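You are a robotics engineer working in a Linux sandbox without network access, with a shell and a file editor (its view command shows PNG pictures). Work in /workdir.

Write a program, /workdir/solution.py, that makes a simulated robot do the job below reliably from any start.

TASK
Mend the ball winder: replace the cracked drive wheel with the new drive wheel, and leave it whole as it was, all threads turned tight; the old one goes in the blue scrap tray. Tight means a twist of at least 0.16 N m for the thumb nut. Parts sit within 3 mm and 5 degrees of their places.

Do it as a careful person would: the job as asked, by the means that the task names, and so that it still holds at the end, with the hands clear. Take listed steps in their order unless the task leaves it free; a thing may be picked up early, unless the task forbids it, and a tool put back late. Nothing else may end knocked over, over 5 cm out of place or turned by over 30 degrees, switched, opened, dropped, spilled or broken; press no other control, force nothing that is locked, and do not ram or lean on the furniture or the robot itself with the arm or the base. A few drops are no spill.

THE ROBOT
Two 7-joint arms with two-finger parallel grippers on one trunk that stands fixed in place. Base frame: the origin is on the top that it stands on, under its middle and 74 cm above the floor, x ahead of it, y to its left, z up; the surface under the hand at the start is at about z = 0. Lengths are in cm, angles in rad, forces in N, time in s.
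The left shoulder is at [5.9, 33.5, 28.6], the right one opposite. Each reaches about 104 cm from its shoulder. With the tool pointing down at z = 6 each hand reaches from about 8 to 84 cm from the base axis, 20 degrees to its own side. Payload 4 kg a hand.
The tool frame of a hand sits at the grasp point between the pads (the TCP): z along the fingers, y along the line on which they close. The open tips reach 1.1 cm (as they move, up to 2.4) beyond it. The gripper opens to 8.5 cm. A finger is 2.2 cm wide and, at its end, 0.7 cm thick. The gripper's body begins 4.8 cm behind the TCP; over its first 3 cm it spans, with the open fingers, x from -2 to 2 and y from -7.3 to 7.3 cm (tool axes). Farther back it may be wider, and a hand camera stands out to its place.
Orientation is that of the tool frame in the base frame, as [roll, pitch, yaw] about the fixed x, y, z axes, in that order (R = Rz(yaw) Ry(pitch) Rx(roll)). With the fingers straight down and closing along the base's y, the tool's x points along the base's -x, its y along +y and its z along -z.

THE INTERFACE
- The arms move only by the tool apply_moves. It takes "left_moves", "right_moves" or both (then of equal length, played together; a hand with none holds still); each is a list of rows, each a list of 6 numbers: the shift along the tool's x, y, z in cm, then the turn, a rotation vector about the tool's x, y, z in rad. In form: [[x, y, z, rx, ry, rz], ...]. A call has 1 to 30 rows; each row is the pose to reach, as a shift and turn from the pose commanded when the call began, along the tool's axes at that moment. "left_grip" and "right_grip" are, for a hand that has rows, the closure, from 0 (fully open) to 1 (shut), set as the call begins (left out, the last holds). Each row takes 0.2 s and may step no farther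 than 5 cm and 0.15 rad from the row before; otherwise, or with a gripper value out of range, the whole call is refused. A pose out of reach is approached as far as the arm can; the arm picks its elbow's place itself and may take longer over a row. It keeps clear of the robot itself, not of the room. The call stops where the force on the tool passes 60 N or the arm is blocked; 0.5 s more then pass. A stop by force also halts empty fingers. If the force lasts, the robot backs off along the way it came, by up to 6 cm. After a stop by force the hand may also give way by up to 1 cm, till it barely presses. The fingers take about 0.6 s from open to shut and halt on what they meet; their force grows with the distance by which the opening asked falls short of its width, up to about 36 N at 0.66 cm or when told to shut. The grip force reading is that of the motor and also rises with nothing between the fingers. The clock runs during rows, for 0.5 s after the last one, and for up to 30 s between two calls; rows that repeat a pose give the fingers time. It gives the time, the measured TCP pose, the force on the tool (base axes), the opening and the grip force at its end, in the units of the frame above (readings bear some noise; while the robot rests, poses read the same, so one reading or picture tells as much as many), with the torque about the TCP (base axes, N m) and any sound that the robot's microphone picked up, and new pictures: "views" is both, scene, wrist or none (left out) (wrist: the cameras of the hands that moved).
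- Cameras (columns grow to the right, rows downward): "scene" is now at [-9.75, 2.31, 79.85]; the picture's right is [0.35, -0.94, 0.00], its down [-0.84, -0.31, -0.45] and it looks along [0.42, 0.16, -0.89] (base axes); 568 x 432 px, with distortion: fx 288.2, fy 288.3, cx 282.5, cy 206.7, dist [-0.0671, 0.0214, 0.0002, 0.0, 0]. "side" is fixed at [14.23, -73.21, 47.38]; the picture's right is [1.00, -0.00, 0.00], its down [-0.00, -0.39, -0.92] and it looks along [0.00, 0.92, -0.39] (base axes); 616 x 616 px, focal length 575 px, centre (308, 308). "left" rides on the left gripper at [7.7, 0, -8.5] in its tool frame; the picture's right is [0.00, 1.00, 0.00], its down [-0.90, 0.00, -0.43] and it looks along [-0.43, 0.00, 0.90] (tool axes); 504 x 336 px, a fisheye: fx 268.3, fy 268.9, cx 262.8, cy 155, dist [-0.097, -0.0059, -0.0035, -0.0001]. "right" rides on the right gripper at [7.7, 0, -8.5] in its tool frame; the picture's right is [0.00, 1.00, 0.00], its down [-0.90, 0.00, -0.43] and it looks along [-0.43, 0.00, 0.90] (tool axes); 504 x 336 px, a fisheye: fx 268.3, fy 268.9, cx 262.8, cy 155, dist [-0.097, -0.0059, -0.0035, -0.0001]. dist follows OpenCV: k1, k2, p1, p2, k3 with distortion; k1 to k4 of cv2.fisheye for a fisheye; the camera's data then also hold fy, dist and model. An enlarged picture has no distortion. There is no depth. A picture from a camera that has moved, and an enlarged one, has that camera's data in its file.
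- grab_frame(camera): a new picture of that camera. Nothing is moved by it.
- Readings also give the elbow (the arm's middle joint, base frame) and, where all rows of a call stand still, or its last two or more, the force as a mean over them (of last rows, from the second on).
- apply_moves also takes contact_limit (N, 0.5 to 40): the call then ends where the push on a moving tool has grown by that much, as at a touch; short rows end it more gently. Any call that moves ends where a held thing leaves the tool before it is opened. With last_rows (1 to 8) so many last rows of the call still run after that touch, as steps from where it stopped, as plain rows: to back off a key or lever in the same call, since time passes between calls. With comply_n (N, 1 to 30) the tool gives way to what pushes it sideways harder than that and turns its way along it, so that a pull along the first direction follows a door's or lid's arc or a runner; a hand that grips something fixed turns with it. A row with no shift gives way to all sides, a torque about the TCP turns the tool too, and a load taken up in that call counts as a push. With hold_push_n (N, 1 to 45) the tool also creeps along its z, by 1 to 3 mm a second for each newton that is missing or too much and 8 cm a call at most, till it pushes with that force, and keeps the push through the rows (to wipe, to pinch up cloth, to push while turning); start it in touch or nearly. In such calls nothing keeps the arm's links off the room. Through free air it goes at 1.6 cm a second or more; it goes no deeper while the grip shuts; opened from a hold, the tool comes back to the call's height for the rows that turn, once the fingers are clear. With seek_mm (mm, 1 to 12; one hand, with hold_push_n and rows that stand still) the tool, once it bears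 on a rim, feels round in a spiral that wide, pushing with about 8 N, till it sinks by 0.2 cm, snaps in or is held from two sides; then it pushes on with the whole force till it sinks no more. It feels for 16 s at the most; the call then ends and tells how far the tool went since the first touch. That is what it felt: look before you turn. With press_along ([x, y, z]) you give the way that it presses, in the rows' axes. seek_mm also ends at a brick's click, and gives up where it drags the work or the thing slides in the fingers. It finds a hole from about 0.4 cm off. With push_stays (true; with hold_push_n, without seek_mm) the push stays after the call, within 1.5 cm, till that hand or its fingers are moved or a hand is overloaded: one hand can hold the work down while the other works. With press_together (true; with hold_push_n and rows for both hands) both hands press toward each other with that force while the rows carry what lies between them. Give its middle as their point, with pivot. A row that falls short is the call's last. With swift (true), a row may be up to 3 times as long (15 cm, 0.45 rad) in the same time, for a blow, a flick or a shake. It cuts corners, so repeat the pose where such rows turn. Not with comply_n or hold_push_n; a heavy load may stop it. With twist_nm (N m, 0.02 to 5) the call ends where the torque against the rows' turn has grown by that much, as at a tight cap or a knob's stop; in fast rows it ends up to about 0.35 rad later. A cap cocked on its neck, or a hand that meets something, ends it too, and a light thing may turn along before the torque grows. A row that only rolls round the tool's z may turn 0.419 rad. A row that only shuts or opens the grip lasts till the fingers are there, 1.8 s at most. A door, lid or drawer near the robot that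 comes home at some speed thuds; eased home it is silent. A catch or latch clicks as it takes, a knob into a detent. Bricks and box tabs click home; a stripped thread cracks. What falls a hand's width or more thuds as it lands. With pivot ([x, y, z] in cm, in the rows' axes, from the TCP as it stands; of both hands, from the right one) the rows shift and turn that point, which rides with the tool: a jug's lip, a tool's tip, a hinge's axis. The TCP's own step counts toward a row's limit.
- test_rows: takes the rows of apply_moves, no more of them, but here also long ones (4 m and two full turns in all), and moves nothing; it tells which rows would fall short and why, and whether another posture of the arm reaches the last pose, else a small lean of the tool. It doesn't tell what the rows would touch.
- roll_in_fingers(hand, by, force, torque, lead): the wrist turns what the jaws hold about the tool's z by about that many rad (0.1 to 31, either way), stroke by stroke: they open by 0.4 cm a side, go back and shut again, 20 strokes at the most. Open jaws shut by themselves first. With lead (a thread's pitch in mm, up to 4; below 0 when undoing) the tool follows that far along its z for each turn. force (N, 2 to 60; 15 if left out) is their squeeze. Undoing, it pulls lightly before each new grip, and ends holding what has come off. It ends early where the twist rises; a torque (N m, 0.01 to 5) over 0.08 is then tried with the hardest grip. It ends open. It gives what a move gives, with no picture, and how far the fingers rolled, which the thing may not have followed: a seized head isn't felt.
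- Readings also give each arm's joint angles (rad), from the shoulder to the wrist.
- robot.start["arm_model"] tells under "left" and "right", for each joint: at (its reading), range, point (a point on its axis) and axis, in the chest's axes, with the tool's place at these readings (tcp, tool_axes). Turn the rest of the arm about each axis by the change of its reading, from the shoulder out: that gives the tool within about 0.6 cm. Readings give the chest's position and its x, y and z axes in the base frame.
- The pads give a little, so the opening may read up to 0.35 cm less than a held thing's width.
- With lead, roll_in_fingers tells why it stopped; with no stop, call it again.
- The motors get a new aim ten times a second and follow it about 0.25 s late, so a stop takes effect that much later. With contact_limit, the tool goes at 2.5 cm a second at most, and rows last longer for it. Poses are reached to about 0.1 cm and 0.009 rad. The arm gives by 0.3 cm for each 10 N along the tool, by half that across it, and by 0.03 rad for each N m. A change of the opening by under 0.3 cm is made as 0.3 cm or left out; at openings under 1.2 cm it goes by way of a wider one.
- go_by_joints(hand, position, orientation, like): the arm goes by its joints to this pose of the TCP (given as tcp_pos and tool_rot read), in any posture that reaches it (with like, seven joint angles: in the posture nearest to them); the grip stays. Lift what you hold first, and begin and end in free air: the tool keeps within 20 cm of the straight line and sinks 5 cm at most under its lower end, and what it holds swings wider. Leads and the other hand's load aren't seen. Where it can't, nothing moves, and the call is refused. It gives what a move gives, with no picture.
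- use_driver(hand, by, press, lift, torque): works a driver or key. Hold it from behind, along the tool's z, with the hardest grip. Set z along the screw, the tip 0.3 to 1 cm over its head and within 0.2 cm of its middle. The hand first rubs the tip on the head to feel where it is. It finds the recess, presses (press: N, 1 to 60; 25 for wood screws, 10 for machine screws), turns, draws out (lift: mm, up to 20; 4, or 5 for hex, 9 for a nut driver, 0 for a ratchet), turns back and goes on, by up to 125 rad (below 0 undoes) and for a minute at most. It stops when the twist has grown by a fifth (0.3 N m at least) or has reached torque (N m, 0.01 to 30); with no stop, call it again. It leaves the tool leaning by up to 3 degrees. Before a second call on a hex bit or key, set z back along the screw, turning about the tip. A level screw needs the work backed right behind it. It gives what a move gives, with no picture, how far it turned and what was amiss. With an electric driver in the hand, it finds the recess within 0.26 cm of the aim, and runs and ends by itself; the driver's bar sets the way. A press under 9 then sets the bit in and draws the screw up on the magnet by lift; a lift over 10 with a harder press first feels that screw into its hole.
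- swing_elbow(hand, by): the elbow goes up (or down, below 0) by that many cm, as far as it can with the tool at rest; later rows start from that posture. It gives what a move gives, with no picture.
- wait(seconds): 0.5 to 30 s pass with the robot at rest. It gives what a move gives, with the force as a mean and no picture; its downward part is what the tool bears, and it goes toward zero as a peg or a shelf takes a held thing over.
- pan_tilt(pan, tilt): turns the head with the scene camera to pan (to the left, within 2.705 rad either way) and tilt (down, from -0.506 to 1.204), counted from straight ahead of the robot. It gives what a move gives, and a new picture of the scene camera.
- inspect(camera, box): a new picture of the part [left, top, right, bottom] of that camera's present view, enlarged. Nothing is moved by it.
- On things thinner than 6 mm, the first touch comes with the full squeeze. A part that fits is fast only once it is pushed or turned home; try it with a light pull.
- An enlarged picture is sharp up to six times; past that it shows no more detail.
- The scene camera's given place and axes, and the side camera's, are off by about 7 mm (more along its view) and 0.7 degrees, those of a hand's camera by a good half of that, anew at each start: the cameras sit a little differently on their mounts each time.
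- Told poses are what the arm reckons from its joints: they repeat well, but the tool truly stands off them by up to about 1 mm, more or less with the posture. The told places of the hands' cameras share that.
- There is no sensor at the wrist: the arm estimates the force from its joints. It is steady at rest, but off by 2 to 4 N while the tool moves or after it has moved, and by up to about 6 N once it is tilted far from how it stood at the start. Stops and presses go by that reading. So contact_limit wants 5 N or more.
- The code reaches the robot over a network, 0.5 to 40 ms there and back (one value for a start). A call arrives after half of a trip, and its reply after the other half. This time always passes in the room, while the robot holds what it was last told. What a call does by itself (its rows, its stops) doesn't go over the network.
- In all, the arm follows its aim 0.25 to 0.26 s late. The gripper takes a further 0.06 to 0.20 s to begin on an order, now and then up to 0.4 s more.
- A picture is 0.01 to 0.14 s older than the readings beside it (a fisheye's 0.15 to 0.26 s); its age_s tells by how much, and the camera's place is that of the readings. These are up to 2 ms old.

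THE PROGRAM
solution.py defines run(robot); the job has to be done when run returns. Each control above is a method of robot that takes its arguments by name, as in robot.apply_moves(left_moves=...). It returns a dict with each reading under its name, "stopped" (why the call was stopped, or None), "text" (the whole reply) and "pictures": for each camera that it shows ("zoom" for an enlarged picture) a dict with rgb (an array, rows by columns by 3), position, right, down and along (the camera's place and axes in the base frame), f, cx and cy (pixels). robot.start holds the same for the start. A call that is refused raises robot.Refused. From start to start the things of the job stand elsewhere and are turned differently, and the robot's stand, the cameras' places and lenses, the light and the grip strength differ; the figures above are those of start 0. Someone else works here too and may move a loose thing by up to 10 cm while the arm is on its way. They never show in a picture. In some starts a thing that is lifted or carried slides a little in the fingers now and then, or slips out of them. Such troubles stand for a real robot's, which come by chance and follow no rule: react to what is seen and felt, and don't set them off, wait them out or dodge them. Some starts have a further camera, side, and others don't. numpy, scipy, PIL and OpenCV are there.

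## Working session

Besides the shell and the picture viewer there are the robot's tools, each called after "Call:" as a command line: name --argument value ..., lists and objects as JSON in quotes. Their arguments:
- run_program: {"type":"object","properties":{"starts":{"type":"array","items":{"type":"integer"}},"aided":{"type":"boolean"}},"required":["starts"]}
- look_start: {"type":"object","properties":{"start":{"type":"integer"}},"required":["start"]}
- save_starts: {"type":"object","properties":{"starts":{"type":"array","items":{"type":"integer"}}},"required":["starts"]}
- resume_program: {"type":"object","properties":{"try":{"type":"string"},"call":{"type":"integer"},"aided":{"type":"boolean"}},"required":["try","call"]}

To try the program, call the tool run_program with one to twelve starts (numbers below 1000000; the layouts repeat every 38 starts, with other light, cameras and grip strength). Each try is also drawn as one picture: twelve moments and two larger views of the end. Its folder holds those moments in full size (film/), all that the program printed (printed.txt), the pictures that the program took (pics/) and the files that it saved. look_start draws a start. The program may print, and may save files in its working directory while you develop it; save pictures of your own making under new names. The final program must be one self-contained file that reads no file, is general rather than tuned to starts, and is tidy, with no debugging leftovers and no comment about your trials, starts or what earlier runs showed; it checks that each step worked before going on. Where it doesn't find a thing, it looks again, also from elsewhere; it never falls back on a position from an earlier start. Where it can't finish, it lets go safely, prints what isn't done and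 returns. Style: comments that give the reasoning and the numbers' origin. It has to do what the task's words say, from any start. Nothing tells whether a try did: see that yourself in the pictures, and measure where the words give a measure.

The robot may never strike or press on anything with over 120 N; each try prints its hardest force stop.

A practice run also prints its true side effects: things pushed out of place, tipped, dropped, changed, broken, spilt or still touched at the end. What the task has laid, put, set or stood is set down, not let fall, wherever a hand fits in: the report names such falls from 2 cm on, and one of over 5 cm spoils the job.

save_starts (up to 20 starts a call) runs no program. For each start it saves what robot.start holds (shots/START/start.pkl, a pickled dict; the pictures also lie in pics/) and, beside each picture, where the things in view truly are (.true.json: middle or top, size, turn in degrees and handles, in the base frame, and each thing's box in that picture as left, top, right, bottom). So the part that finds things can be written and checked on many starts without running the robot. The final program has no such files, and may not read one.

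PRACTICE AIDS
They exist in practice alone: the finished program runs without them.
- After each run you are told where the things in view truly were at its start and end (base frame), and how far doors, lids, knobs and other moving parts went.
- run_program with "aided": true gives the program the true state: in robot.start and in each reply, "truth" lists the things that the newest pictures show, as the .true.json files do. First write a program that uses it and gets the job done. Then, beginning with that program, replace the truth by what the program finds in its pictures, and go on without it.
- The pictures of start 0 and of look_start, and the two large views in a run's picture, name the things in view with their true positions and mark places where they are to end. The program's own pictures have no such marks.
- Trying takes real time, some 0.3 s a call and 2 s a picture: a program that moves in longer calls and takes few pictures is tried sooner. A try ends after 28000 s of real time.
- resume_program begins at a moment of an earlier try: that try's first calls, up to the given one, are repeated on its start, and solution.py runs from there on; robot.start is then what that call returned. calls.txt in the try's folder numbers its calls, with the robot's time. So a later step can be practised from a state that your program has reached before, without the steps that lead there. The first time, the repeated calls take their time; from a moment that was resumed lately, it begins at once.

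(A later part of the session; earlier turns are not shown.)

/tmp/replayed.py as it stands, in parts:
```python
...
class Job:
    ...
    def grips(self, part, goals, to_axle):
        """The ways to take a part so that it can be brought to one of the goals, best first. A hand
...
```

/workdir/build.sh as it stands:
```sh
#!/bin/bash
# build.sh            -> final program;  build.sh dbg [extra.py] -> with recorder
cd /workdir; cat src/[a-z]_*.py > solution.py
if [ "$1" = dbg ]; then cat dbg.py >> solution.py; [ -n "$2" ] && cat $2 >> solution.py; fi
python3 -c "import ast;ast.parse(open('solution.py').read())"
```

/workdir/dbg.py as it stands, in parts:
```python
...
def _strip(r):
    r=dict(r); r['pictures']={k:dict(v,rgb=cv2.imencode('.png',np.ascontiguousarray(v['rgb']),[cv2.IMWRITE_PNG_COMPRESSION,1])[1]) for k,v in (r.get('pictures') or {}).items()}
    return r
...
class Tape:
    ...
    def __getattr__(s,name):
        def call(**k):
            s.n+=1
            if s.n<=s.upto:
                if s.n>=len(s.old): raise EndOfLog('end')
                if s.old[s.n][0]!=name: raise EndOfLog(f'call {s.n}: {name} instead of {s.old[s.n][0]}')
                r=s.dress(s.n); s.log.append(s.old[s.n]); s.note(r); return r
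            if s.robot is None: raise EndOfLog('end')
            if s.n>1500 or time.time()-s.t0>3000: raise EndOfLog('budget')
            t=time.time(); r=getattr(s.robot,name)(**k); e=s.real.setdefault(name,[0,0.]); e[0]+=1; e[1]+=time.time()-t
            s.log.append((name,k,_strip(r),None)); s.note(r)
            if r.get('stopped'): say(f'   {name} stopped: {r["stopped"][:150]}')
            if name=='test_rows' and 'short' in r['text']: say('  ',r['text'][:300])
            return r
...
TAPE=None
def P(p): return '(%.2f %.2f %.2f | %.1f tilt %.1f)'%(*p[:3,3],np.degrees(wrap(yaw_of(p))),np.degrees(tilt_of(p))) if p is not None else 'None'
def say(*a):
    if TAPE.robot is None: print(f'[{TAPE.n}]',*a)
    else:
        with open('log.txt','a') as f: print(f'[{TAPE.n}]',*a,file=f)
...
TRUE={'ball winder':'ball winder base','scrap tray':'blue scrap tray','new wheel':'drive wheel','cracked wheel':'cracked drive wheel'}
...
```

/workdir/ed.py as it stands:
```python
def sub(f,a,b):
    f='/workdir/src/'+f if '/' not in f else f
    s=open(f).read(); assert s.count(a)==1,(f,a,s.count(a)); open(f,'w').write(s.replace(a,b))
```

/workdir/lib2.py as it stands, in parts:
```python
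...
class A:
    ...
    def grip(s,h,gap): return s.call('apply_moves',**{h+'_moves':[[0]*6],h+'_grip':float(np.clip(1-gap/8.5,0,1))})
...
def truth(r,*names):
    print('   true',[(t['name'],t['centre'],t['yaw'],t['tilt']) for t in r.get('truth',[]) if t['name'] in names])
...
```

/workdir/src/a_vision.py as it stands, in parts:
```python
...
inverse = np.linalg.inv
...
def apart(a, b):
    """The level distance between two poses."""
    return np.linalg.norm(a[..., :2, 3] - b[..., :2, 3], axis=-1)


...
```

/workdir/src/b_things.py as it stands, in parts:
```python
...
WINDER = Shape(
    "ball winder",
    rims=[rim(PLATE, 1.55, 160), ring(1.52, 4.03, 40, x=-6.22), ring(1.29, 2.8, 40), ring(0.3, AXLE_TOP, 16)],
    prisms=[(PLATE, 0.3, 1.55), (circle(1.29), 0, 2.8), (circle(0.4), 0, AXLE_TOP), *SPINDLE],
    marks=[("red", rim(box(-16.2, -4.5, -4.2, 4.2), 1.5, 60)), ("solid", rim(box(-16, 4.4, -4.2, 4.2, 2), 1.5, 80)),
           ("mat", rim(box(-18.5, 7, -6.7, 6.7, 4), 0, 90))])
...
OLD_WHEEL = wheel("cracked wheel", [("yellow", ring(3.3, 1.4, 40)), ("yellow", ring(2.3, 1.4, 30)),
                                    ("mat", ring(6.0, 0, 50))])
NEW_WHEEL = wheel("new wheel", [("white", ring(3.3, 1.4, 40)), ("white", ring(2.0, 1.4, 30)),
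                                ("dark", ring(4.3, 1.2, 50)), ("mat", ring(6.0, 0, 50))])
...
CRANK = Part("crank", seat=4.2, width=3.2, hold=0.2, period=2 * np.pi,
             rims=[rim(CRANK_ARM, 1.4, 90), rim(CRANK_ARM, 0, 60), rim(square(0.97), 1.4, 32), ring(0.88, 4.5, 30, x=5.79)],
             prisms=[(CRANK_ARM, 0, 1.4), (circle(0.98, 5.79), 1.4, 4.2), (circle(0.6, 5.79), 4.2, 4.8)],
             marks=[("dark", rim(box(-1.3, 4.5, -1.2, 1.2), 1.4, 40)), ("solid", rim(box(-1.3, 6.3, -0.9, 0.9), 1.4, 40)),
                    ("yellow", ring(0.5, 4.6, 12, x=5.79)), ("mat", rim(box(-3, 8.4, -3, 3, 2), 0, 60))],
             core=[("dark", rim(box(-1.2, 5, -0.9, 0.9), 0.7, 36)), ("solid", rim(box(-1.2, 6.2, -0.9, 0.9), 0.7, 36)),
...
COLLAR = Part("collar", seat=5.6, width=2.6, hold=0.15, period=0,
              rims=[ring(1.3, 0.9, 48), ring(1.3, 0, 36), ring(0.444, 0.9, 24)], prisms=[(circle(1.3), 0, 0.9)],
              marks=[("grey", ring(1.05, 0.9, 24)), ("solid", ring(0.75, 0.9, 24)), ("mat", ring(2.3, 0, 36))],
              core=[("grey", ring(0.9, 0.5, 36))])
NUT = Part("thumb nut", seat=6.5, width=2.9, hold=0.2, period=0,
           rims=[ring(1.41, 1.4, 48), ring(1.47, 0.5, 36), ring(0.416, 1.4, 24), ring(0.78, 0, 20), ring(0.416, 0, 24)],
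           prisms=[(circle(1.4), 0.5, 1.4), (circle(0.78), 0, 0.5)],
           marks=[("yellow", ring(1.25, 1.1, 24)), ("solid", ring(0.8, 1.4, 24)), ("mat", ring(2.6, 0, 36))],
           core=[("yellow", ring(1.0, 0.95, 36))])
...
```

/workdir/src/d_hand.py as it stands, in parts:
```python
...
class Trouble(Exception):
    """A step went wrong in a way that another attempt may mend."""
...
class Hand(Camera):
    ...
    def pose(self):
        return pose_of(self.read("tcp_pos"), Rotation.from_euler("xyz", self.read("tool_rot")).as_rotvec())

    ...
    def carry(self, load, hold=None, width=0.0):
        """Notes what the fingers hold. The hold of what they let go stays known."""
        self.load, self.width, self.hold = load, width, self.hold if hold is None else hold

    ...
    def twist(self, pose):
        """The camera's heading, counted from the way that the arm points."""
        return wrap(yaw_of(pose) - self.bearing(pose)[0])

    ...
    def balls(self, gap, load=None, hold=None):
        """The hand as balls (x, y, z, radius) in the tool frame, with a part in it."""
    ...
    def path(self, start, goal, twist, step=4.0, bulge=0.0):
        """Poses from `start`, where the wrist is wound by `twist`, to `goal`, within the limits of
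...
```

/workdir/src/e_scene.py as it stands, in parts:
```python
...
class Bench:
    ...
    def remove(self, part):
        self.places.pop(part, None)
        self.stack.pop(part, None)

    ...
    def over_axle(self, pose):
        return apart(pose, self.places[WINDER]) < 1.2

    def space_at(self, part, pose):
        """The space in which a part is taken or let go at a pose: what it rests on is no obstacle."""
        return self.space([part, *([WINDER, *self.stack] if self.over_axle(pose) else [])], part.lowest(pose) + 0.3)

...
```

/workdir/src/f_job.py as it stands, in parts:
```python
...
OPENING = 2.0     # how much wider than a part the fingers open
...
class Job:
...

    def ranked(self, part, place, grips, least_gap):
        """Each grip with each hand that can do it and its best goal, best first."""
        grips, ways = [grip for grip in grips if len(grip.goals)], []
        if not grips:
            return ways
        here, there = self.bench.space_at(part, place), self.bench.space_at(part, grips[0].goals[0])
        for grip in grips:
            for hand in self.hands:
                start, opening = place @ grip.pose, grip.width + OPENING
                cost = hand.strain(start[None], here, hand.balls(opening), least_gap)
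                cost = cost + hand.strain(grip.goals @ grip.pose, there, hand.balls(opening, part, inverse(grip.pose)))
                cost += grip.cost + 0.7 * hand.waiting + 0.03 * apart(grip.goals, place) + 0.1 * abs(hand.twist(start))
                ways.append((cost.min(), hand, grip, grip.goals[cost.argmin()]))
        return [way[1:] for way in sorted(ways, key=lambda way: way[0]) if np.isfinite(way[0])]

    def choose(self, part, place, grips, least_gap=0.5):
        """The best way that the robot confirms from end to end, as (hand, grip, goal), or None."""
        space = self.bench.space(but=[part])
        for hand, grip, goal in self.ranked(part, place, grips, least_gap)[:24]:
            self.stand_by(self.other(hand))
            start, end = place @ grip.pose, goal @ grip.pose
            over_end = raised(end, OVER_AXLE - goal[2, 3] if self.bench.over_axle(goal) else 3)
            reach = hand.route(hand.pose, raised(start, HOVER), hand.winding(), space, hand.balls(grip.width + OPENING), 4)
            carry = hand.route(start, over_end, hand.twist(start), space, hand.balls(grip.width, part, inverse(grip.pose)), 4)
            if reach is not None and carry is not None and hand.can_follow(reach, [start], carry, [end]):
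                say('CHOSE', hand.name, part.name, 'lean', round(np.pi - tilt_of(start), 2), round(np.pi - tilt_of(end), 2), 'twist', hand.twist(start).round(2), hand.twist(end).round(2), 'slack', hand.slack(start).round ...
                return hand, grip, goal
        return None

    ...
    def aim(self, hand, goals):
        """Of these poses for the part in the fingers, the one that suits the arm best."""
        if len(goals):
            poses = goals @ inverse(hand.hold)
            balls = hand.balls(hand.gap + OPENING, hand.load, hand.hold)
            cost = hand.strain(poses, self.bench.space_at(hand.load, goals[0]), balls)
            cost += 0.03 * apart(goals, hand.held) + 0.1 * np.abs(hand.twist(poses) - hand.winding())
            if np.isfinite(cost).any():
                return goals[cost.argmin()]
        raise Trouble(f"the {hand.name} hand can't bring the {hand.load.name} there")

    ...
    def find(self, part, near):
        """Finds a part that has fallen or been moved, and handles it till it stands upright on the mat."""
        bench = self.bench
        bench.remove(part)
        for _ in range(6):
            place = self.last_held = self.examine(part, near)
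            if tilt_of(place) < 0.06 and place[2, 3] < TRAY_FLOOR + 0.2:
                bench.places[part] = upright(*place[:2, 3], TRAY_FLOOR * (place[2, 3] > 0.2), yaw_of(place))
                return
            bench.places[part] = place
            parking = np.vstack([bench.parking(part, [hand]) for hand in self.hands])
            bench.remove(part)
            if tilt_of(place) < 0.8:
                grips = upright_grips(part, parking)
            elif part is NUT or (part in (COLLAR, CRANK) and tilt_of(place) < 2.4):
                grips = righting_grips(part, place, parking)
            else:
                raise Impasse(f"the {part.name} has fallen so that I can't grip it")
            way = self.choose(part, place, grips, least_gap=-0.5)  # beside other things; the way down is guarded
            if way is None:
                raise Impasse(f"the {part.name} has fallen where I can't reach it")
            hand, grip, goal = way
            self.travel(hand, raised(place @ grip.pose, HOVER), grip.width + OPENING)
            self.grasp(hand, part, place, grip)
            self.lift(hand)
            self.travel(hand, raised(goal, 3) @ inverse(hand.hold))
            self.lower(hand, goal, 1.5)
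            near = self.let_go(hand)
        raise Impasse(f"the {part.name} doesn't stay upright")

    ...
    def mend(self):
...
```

```bash
cd /workdir; python3 - <<'E'
from ed import sub
sub('f_job.py','def ranked(self, part, place, grips, least_gap):','def ranked(self, part, place, grips):')
sub('f_job.py','''        """Each grip with each hand that can do it and its best goal, best first."""''','''        """Each grip with each hand that can do it and its best goal, best first. If need be the fingers
        go down closer to a thing than their rough model allows: that way is guarded by touch."""''')
sub('f_job.py','''        here, there = self.bench.space_at(part, place), self.bench.space_at(part, grips[0].goals[0])
''','''        here, there = self.bench.space_at(part, place), self.bench.space_at(part, grips[0].goals[0])
        load = None if self.bench.over_axle(grips[0].goals[0]) else part  # the axle has room for its parts
''')
sub('f_job.py','hand.balls(opening), least_gap)','hand.balls(opening), least_gap=-0.5)')
sub('f_job.py','hand.balls(opening, part, inverse(grip.pose)))','hand.balls(opening, load, inverse(grip.pose)))')
sub('f_job.py','def choose(self, part, place, grips, least_gap=0.5):','def choose(self, part, place, grips):')
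sub('f_job.py','self.ranked(part, place, grips, least_gap)','self.ranked(part, place, grips)')
sub('f_job.py','grips, least_gap=-0.5)  # beside other things; the way down is guarded','grips)')
sub('f_job.py','''            balls = hand.balls(hand.gap + OPENING, hand.load, hand.hold)
''','''            balls = hand.balls(hand.width + OPENING, None if self.bench.over_axle(goals[0]) else hand.load, hand.hold)
''')
E
cat >> dbg.py <<'E'
FALLS=[]
_fallen=Bench.fallen
def _recf(self,pics,part,near,radius):
    r=_fallen(self,pics,part,near,radius)
    if TAPE.robot is not None:
        FALLS.append(dict(part=part.name,near=near,radius=radius,truth=TAPE.truth.get(TRUE.get(part.name,part.name)),result=r[:3],
            pics=[(_strip(dict(pictures={'a':p.data}))['pictures']['a'],p.pose,[(s.prisms,q) for s,q in p.blinds]) for p in pics],
            places={k.name:v for k,v in self.places.items()},stack={k.name:v for k,v in self.stack.items()},n=TAPE.n))
        pickle.dump(FALLS,open('drops.pkl','wb'))
    return r
Bench.fallen=_recf
E
sed -i 's/s.n>1500 or time.time()-s.t0>3000/s.n>2500 or time.time()-s.t0>5000/' dbg.py
cat > x_torture.py <<'E'
# the real job, with parts dropped on purpose on their way
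def MAIN(robot):
    rng=np.random.default_rng(int(abs(robot.start['pictures']['scene']['position'][0])*1e4)+SEED)
    j=Job(robot); b=j.bench; S={'step':0,'armed':False}
    plan=set(rng.choice(8,NDROPS,replace=False,p=np.array(WEIGHTS)/sum(WEIGHTS))); say('PLAN',plan)
    follow=Hand.follow
    def drop_follow(self,poses,gap=None):
        if S['armed'] and self.load and len(poses)>3:
            S['armed']=False
            want=rng.choice([rng.uniform(0,3),rng.uniform(3,7),rng.uniform(7,20)])
            dense=np.vstack([self.path(a,c,self.twist(a),0.7) for a,c in zip([self.pose,*poses],poses)])
            i=int(np.argmin(np.abs(apart(dense,b.places[WINDER])-want)+1e-3*(dense[:,2,3]<12)))
            k=int(np.argmin(np.linalg.norm(poses[:,:3,3]-dense[i,:3,3],axis=1)))
            follow(self,np.vstack([poses[:max(k-1,0)],self.path(poses[k-2] if k>1 else self.pose,dense[i],self.twist(dense[i]),3)]))
            keep=self.load,self.hold,self.width; say('DROP',self.load.name,P(self.held),'%.1f from axle'%apart(self.held,b.places[WINDER])); self.carry(None)
            rest=poses[k+1:k+3]
            try: follow(self,rest if len(rest) else self.pose[None],keep[2]+1.5)
            except Trouble: pass
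            self.carry(keep[0],keep[1],99)
            raise Trouble('dropped '+keep[0].name)
        follow(self,poses,gap)
    Hand.follow=drop_follow
    def arm(name):
        f=getattr(j,name)
        def g(part):
            n={'take_off':{NUT:0,COLLAR:1,CRANK:2},'scrap':{OLD_WHEEL:3},'put_on':{NEW_WHEEL:4,CRANK:5,COLLAR:6,NUT:7}}[name][part]
            if n in plan: plan.remove(n); S['armed']=True
            f(part)
        g.__name__=name; setattr(j,name,g)
    for name in('take_off','scrap','put_on'): arm(name)
    j.mend(); print('DONE')
SEED=0; NDROPS=3; WEIGHTS=[2,2,2,1,1,2,2,2]
E
./build.sh dbg x_torture.py
```

```text
(no output)
```

Call:
run_program --starts '[14,15,16,17,18,19,40,43]' --aided true

```text
start 14: the program ran to its end; ended at 254 s after 180 calls; force stops 0; side effects: ball winder worn is still touched; picture: runs/020_start14/film.png
truly, at the start (base frame, cm): ball winder base middle [15.0, 0.8, 6.9], turned 82.0 degrees; drive wheel middle [23.2, 22.8, 1.4], turned 141.0 degrees; crank middle [16.1, 9.1, 6.6], turned 82.0 degrees; collar middle [15.7, 6.5, 6.1], turned 82.0 degrees; thumb nut middle [15.7, 6.5, 7.2], turned 82.0 degrees; cracked drive wheel middle [15.7, 6.5, 4.2], turned 82.0 degrees; blue scrap tray top [4.8, -20.0, 0.4], turned 90.0 degrees
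truly, at the end (base frame, cm): ball winder base middle [14.9, 0.8, 6.9], turned 83.0 degrees; drive wheel middle [23.2, 22.8, 1.4], turned 141.0 degrees; crank middle [29.4, -7.9, 2.4], turned -45.0 degrees; collar middle [27.5, 12.0, 0.5], turned 75.0 degrees; thumb nut middle [28.6, 3.5, 0.7], turned -42.0 degrees; cracked drive wheel middle [4.9, -19.0, 6.7], turned -120.0 degrees; blue scrap tray top [4.8, -20.0, 0.4], turned 90.0 degrees; scrap tray middle [4.8, -20.0, 1.0], turned 90.0 degrees; wound wool ball middle [-3.5, -43.0, 3.2], turned 90.0 degrees; wound wool ball middle [-21.5, -28.0, 3.2], turned 140.0 degrees; leaflet middle [-17.3, 18.3, 13.3], turned 91.0 degrees; wound wool ball middle [-30.5, -45.0, 3.2], turned -170.0 degrees
EXC Impasse("I can't find the scrap tray")
calls 180 sim 253.7 real 463

start 15: the program ran to its end; ended at 302 s after 231 calls; force stops 0; side effects: ball winder worn is still touched; picture: runs/020_start15/film.png
truly, at the start (base frame, cm): ball winder base middle [18.6, 0.8, 6.9], turned -121.0 degrees; drive wheel middle [32.0, -28.6, 1.4], turned 122.0 degrees; crank middle [14.2, -6.4, 6.6], turned -121.0 degrees; collar middle [15.6, -4.1, 6.1], turned -121.0 degrees; thumb nut middle [15.6, -4.1, 7.2], turned -121.0 degrees; cracked drive wheel middle [15.6, -4.1, 4.2], turned -121.0 degrees; blue scrap tray top [25.2, 25.0, 0.4], turned -90.0 degrees; leaflet middle [55.2, 1.8, 13.3], turned -94.0 degrees; wound wool ball middle [51.5, -43.0, 3.2], turned 110.0 degrees; scrap tray middle [25.2, 25.0, 1.0], turned -90.0 degrees; wound wool ball middle [51.5, 33.0, 3.2], turned -40.0 degrees
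truly, at the end (base frame, cm): ball winder base middle [18.6, 0.8, 6.9], turned -122.0 degrees; drive wheel middle [32.0, -28.6, 1.4], turned 122.0 degrees; crank middle [34.3, -10.9, 2.4], turned 85.0 degrees; collar middle [22.4, -6.1, 0.5], turned -110.0 degrees; thumb nut middle [25.0, -14.5, 0.7], turned -68.0 degrees; cracked drive wheel middle [25.9, 25.6, 6.5], turned -135.0 degrees; blue scrap tray top [25.2, 25.0, 0.4], turned -90.0 degrees; scrap tray middle [25.2, 25.0, 1.0], turned -90.0 degrees; wound wool ball middle [33.5, 48.0, 3.2], turned -90.0 degrees; wound wool ball middle [51.5, 33.0, 3.2], turned -40.0 degrees; leaflet middle [55.2, 1.8, 13.3], turned -94.0 degrees; wound wool ball middle [60.5, 50.0, 3.2], turned 10.0 degrees
Trouble: dropped collar
Trouble: dropped crank
EXC Impasse("I can't find the scrap tray")
calls 231 sim 301.7 real 483

start 16: the program ran to its end; ended at 265 s after 194 calls; force stops 0; side effects: none; picture: runs/020_start16/film.png
truly, at the start (base frame, cm): ball winder base middle [29.9, 27.2, 6.9], turned -74.0 degrees; drive wheel middle [8.2, 11.7, 1.4], turned -11.0 degrees; crank middle [32.1, 19.1, 6.6], turned -74.0 degrees; collar middle [31.4, 21.7, 6.1], turned -74.0 degrees; thumb nut middle [31.4, 21.7, 7.2], turned -74.0 degrees; cracked drive wheel middle [31.4, 21.7, 4.2], turned -74.0 degrees; blue scrap tray top [25.2, 50.0, 0.4], turned -90.0 degrees; wound wool ball middle [51.5, 58.0, 3.2], turned -40.0 degrees; wound wool ball middle [33.5, 73.0, 3.2], turned -90.0 degrees; wound wool ball middle [60.5, 75.0, 3.2], turned 10.0 degrees; leaflet middle [56.6, 20.0, 13.3], turned -101.0 degrees; scrap tray middle [25.2, 50.0, 1.0], turned -90.0 degrees; wound wool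 ball middle [51.5, -18.0, 3.2], turned 110.0 degrees; wound wool ball middle [33.5, -33.0, 3.2], turned 60.0 degrees
truly, at the end (base frame, cm): ball winder base middle [29.9, 27.2, 6.9], turned -74.0 degrees; drive wheel middle [8.2, 11.7, 1.4], turned -11.0 degrees; crank middle [24.5, 12.3, 2.0], turned -82.0 degrees; collar middle [23.5, 10.1, 0.5], turned -87.0 degrees; thumb nut middle [18.5, 18.1, 0.7], turned -131.0 degrees; cracked drive wheel middle [31.4, 21.7, 4.2], turned -74.0 degrees; blue scrap tray top [25.2, 50.0, 0.4], turned -90.0 degrees; leaflet middle [56.6, 20.0, 13.3], turned -101.0 degrees; wound wool ball middle [33.5, 73.0, 3.2], turned -90.0 degrees; scrap tray middle [25.2, 50.0, 1.0], turned -90.0 degrees; wound wool ball middle [51.5, -18.0, 3.2], turned 110.0 degrees; wound wool ball middle [51.5, 58.0, 3.2], turned -40.0 degrees
Trouble: dropped collar
Trouble: dropped crank
EXC Impasse("the crank has fallen where I can't reach it")
calls 194 sim 265.1 real 460

start 17: the program ran to its end; ended at 644 s after 490 calls; force stops 0; side effects: none; picture: runs/020_start17/film.png
truly, at the start (base frame, cm): ball winder base middle [21.8, 9.0, 6.9], turned -15.0 degrees; drive wheel middle [17.3, -10.2, 1.4], turned 147.0 degrees; crank middle [30.0, 6.9, 6.6], turned -15.0 degrees; collar middle [27.4, 7.6, 6.1], turned -15.0 degrees; thumb nut middle [27.4, 7.6, 7.2], turned -15.0 degrees; cracked drive wheel middle [27.4, 7.6, 4.2], turned -15.0 degrees; blue scrap tray top [25.2, 40.0, 0.4], turned -90.0 degrees; wound wool ball middle [51.5, 48.0, 3.2], turned -40.0 degrees; leaflet middle [58.7, 15.9, 13.3], turned -84.0 degrees; scrap tray middle [25.2, 40.0, 1.0], turned -90.0 degrees; wound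 wool ball middle [33.5, 63.0, 3.2], turned -90.0 degrees
truly, at the end (base frame, cm): ball winder base middle [21.9, 9.0, 6.9], turned -15.0 degrees; drive wheel middle [27.5, 7.5, 4.2], turned 165.0 degrees; crank middle [30.1, 6.8, 6.6], turned -15.0 degrees; collar middle [27.4, 7.6, 6.1], turned 64.0 degrees; thumb nut middle [27.4, 7.5, 7.2], turned -10.0 degrees; cracked drive wheel middle [25.4, 40.4, 1.8], turned -89.0 degrees; blue scrap tray top [25.2, 40.0, 0.4], turned -90.0 degrees; wound wool ball middle [33.5, -43.0, 3.2], turned 60.0 degrees; wound wool ball middle [33.5, 63.0, 3.2], turned -90.0 degrees; wound wool ball middle [51.5, -28.0, 3.2], turned 110.0 degrees; scrap tray middle [25.2, 40.0, 1.0], turned -90.0 degrees; wound wool ball middle [60.5, -45.0, 3.2], turned 160.0 degrees
Trouble: dropped collar
Trouble: dropped crank
Trouble: dropped thumb nut
DONE
calls 490 sim 643.7 real 1010

start 18: the program ran to its end; ended at 240 s after 170 calls; force stops 0; side effects: none; picture: runs/020_start18/film.png
truly, at the start (base frame, cm): ball winder base middle [19.9, -16.7, 6.9], turned -90.0 degrees; drive wheel middle [30.9, -42.5, 1.4], turned -148.0 degrees; crank middle [19.9, -25.1, 6.6], turned -90.0 degrees; collar middle [19.9, -22.4, 6.1], turned -90.0 degrees; thumb nut middle [19.9, -22.4, 7.2], turned -90.0 degrees; cracked drive wheel middle [19.9, -22.4, 4.2], turned -90.0 degrees; blue scrap tray top [25.2, 15.0, 0.4], turned -90.0 degrees; wound wool ball middle [51.5, -53.0, 3.2], turned 110.0 degrees; leaflet middle [56.6, -16.7, 13.3], turned -101.0 degrees; wound wool ball middle [33.5, -68.0, 3.2], turned 60.0 degrees; wound wool ball middle [60.5, -70.0, 3.2], turned 160.0 degrees; wound wool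 ball middle [51.5, 23.0, 3.2], turned -40.0 degrees
truly, at the end (base frame, cm): ball winder base middle [19.9, -16.7, 6.9], turned -90.0 degrees; drive wheel middle [30.9, -42.5, 1.4], turned -148.0 degrees; crank middle [19.9, -25.1, 6.6], turned -90.0 degrees; collar middle [-1.7, -16.0, 1.2], turned 169.0 degrees; thumb nut middle [33.5, -17.5, 0.7], turned -23.0 degrees; cracked drive wheel middle [19.9, -22.4, 4.2], turned -90.0 degrees; blue scrap tray top [25.2, 15.0, 0.4], turned -90.0 degrees; wound wool ball middle [33.5, -68.0, 3.2], turned 60.0 degrees; leaflet middle [56.6, -16.7, 13.3], turned -101.0 degrees; wound wool ball middle [51.5, -53.0, 3.2], turned 110.0 degrees; scrap tray middle [25.2, 15.0, 1.0], turned -90.0 degrees
Trouble: dropped collar
Trouble: the fingers have missed the collar
EXC Impasse("the collar has fallen where I can't reach it")
calls 170 sim 239.9 real 396

start 19: the program ran to its end; ended at 171 s after 109 calls; force stops 0; side effects: none; picture: runs/020_start19/film.png
truly, at the start (base frame, cm): ball winder base middle [19.8, 2.4, 6.9], turned -149.0 degrees; drive wheel middle [8.7, -19.7, 1.4], turned 177.0 degrees; crank middle [12.6, -1.9, 6.6], turned -149.0 degrees; collar middle [14.9, -0.6, 6.1], turned -149.0 degrees; thumb nut middle [14.9, -0.6, 7.2], turned -149.0 degrees; cracked drive wheel middle [14.9, -0.6, 4.2], turned -149.0 degrees; blue scrap tray top [25.2, 30.0, 0.4], turned -90.0 degrees; leaflet middle [54.6, -2.6, 13.3], turned -82.0 degrees; wound wool ball middle [51.5, 38.0, 3.2], turned -40.0 degrees; scrap tray middle [25.2, 30.0, 1.0], turned -90.0 degrees; wound wool ball middle [33.5, 53.0, 3.2], turned -90.0 degrees
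truly, at the end (base frame, cm): 
Trouble: dropped thumb nut
EXC Impasse("the thumb nut has fallen where I can't reach it")
calls 109 sim 170.7 real 310

start 40: the program ran to its end; ended at 861 s after 674 calls; force stops 0; side effects: none; picture: runs/020_start40/film.png
truly, at the start (base frame, cm): ball winder base middle [23.9, -20.8, 6.9], turned -170.0 degrees; drive wheel middle [22.7, -35.8, 1.4], turned 71.0 degrees; crank middle [15.6, -22.3, 6.6], turned -170.0 degrees; collar middle [18.2, -21.8, 6.1], turned -170.0 degrees; thumb nut middle [18.2, -21.8, 7.2], turned -170.0 degrees; cracked drive wheel middle [18.2, -21.8, 4.2], turned -170.0 degrees; blue scrap tray top [20.2, 5.0, 0.4], turned -90.0 degrees; wound wool ball middle [46.5, -63.0, 3.2], turned 110.0 degrees; leaflet middle [50.2, -20.7, 13.3], turned -97.0 degrees; wound wool ball middle [46.5, 13.0, 3.2], turned -40.0 degrees; wound wool ball middle [28.5, -78.0, 3.2], turned 60.0 degrees
truly, at the end (base frame, cm): ball winder base middle [23.8, -20.7, 6.9], turned -170.0 degrees; drive wheel middle [18.2, -21.8, 4.2], turned 101.0 degrees; crank middle [15.5, -22.1, 6.6], turned -172.0 degrees; collar middle [18.1, -21.7, 6.1], turned 93.0 degrees; thumb nut middle [18.1, -21.7, 7.2], turned -164.0 degrees; cracked drive wheel middle [20.3, 5.2, 1.8], turned -120.0 degrees; blue scrap tray top [20.2, 5.0, 0.4], turned -90.0 degrees; wound wool ball middle [28.5, 28.0, 3.2], turned -90.0 degrees; wound wool ball middle [55.5, 30.0, 3.2], turned 10.0 degrees; wound wool ball middle [28.5, -78.0, 3.2], turned 60.0 degrees; wound wool ball middle [46.5, 13.0, 3.2], turned -40.0 degrees; wound wool ball middle [46.5, -63.0, 3.2], turned 110.0 degrees
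Trouble: dropped collar
Trouble: the collar has slipped out of the fingers
Trouble: the fingers have missed the collar
Trouble: the cracked wheel has slipped out of the fingers
Trouble: dropped crank
Trouble: dropped collar
DONE
calls 674 sim 861.3 real 1255

start 43: the program ran to its end; ended at 337 s after 250 calls; force stops 0; side effects: ball winder worn is still touched; picture: runs/020_start43/film.png
truly, at the start (base frame, cm): ball winder base middle [12.5, 4.7, 6.9], turned 83.0 degrees; drive wheel middle [22.7, 33.5, 1.4], turned -6.0 degrees; crank middle [13.5, 13.0, 6.6], turned 83.0 degrees; collar middle [13.2, 10.4, 6.1], turned 83.0 degrees; thumb nut middle [13.2, 10.4, 7.2], turned 83.0 degrees; cracked drive wheel middle [13.2, 10.4, 4.2], turned 83.0 degrees; blue scrap tray top [4.8, -20.0, 0.4], turned 90.0 degrees
truly, at the end (base frame, cm): ball winder base middle [12.5, 4.7, 6.9], turned 84.0 degrees; drive wheel middle [22.7, 33.5, 1.4], turned -6.0 degrees; crank middle [24.4, 21.6, 2.4], turned 0.0 degrees; collar middle [0.0, 14.1, 0.5], turned 105.0 degrees; thumb nut middle [27.0, 13.0, 0.7], turned -108.0 degrees; cracked drive wheel middle [4.6, -20.7, 6.7], turned 120.0 degrees; blue scrap tray top [4.8, -20.0, 0.4], turned 90.0 degrees; scrap tray middle [4.8, -20.0, 1.0], turned 90.0 degrees; wound wool ball middle [-3.5, -43.0, 3.2], turned 90.0 degrees; wound wool ball middle [-21.5, -28.0, 3.2], turned 140.0 degrees; leaflet middle [-23.7, 8.5, 13.3], turned 95.0 degrees; wound wool ball middle [-30.5, -45.0, 3.2], turned -170.0 degrees
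Trouble: dropped thumb nut
Trouble: dropped collar
Trouble: the crank has slipped out of the fingers
EXC Impasse("I can't find the scrap tray")
calls 250 sim 336.8 real 547
```

```bash
cd /workdir && ls && wc -l src/*.py && ls runs | tail -20
```

```text
build.sh
bun.pkl
bun.py
bun2.pkl
bun2.py
cal.py
col.py
dbg.py
dev.py
dims.py
drops.py
ed.py
ev.py
fing.py
lay.py
lib0.py
lib1.py
lib2.py
mont.py
off.py
pics
replay.py
runs
shots
snd.py
solution.py
src
start0
t_fall.py
t_spot.py
tab.py
txt.py
v
x0.npy
x_collect.py
x_drops.py
x_map.py
x_nut.py
x_torture.py
  372 src/a_vision.py
   79 src/b_things.py
   97 src/c_room.py
  334 src/d_hand.py
  179 src/e_scene.py
  563 src/f_job.py
    4 src/z_run.py
 1628 total
019_start38
019_start39
019_start41
019_start42
019_start46
019_start47
019_start48
019_start49
019_start50
019_start53
019_start54
019_start55
020_start14
020_start15
020_start16
020_start17
020_start18
020_start19
020_start40
020_start43
```

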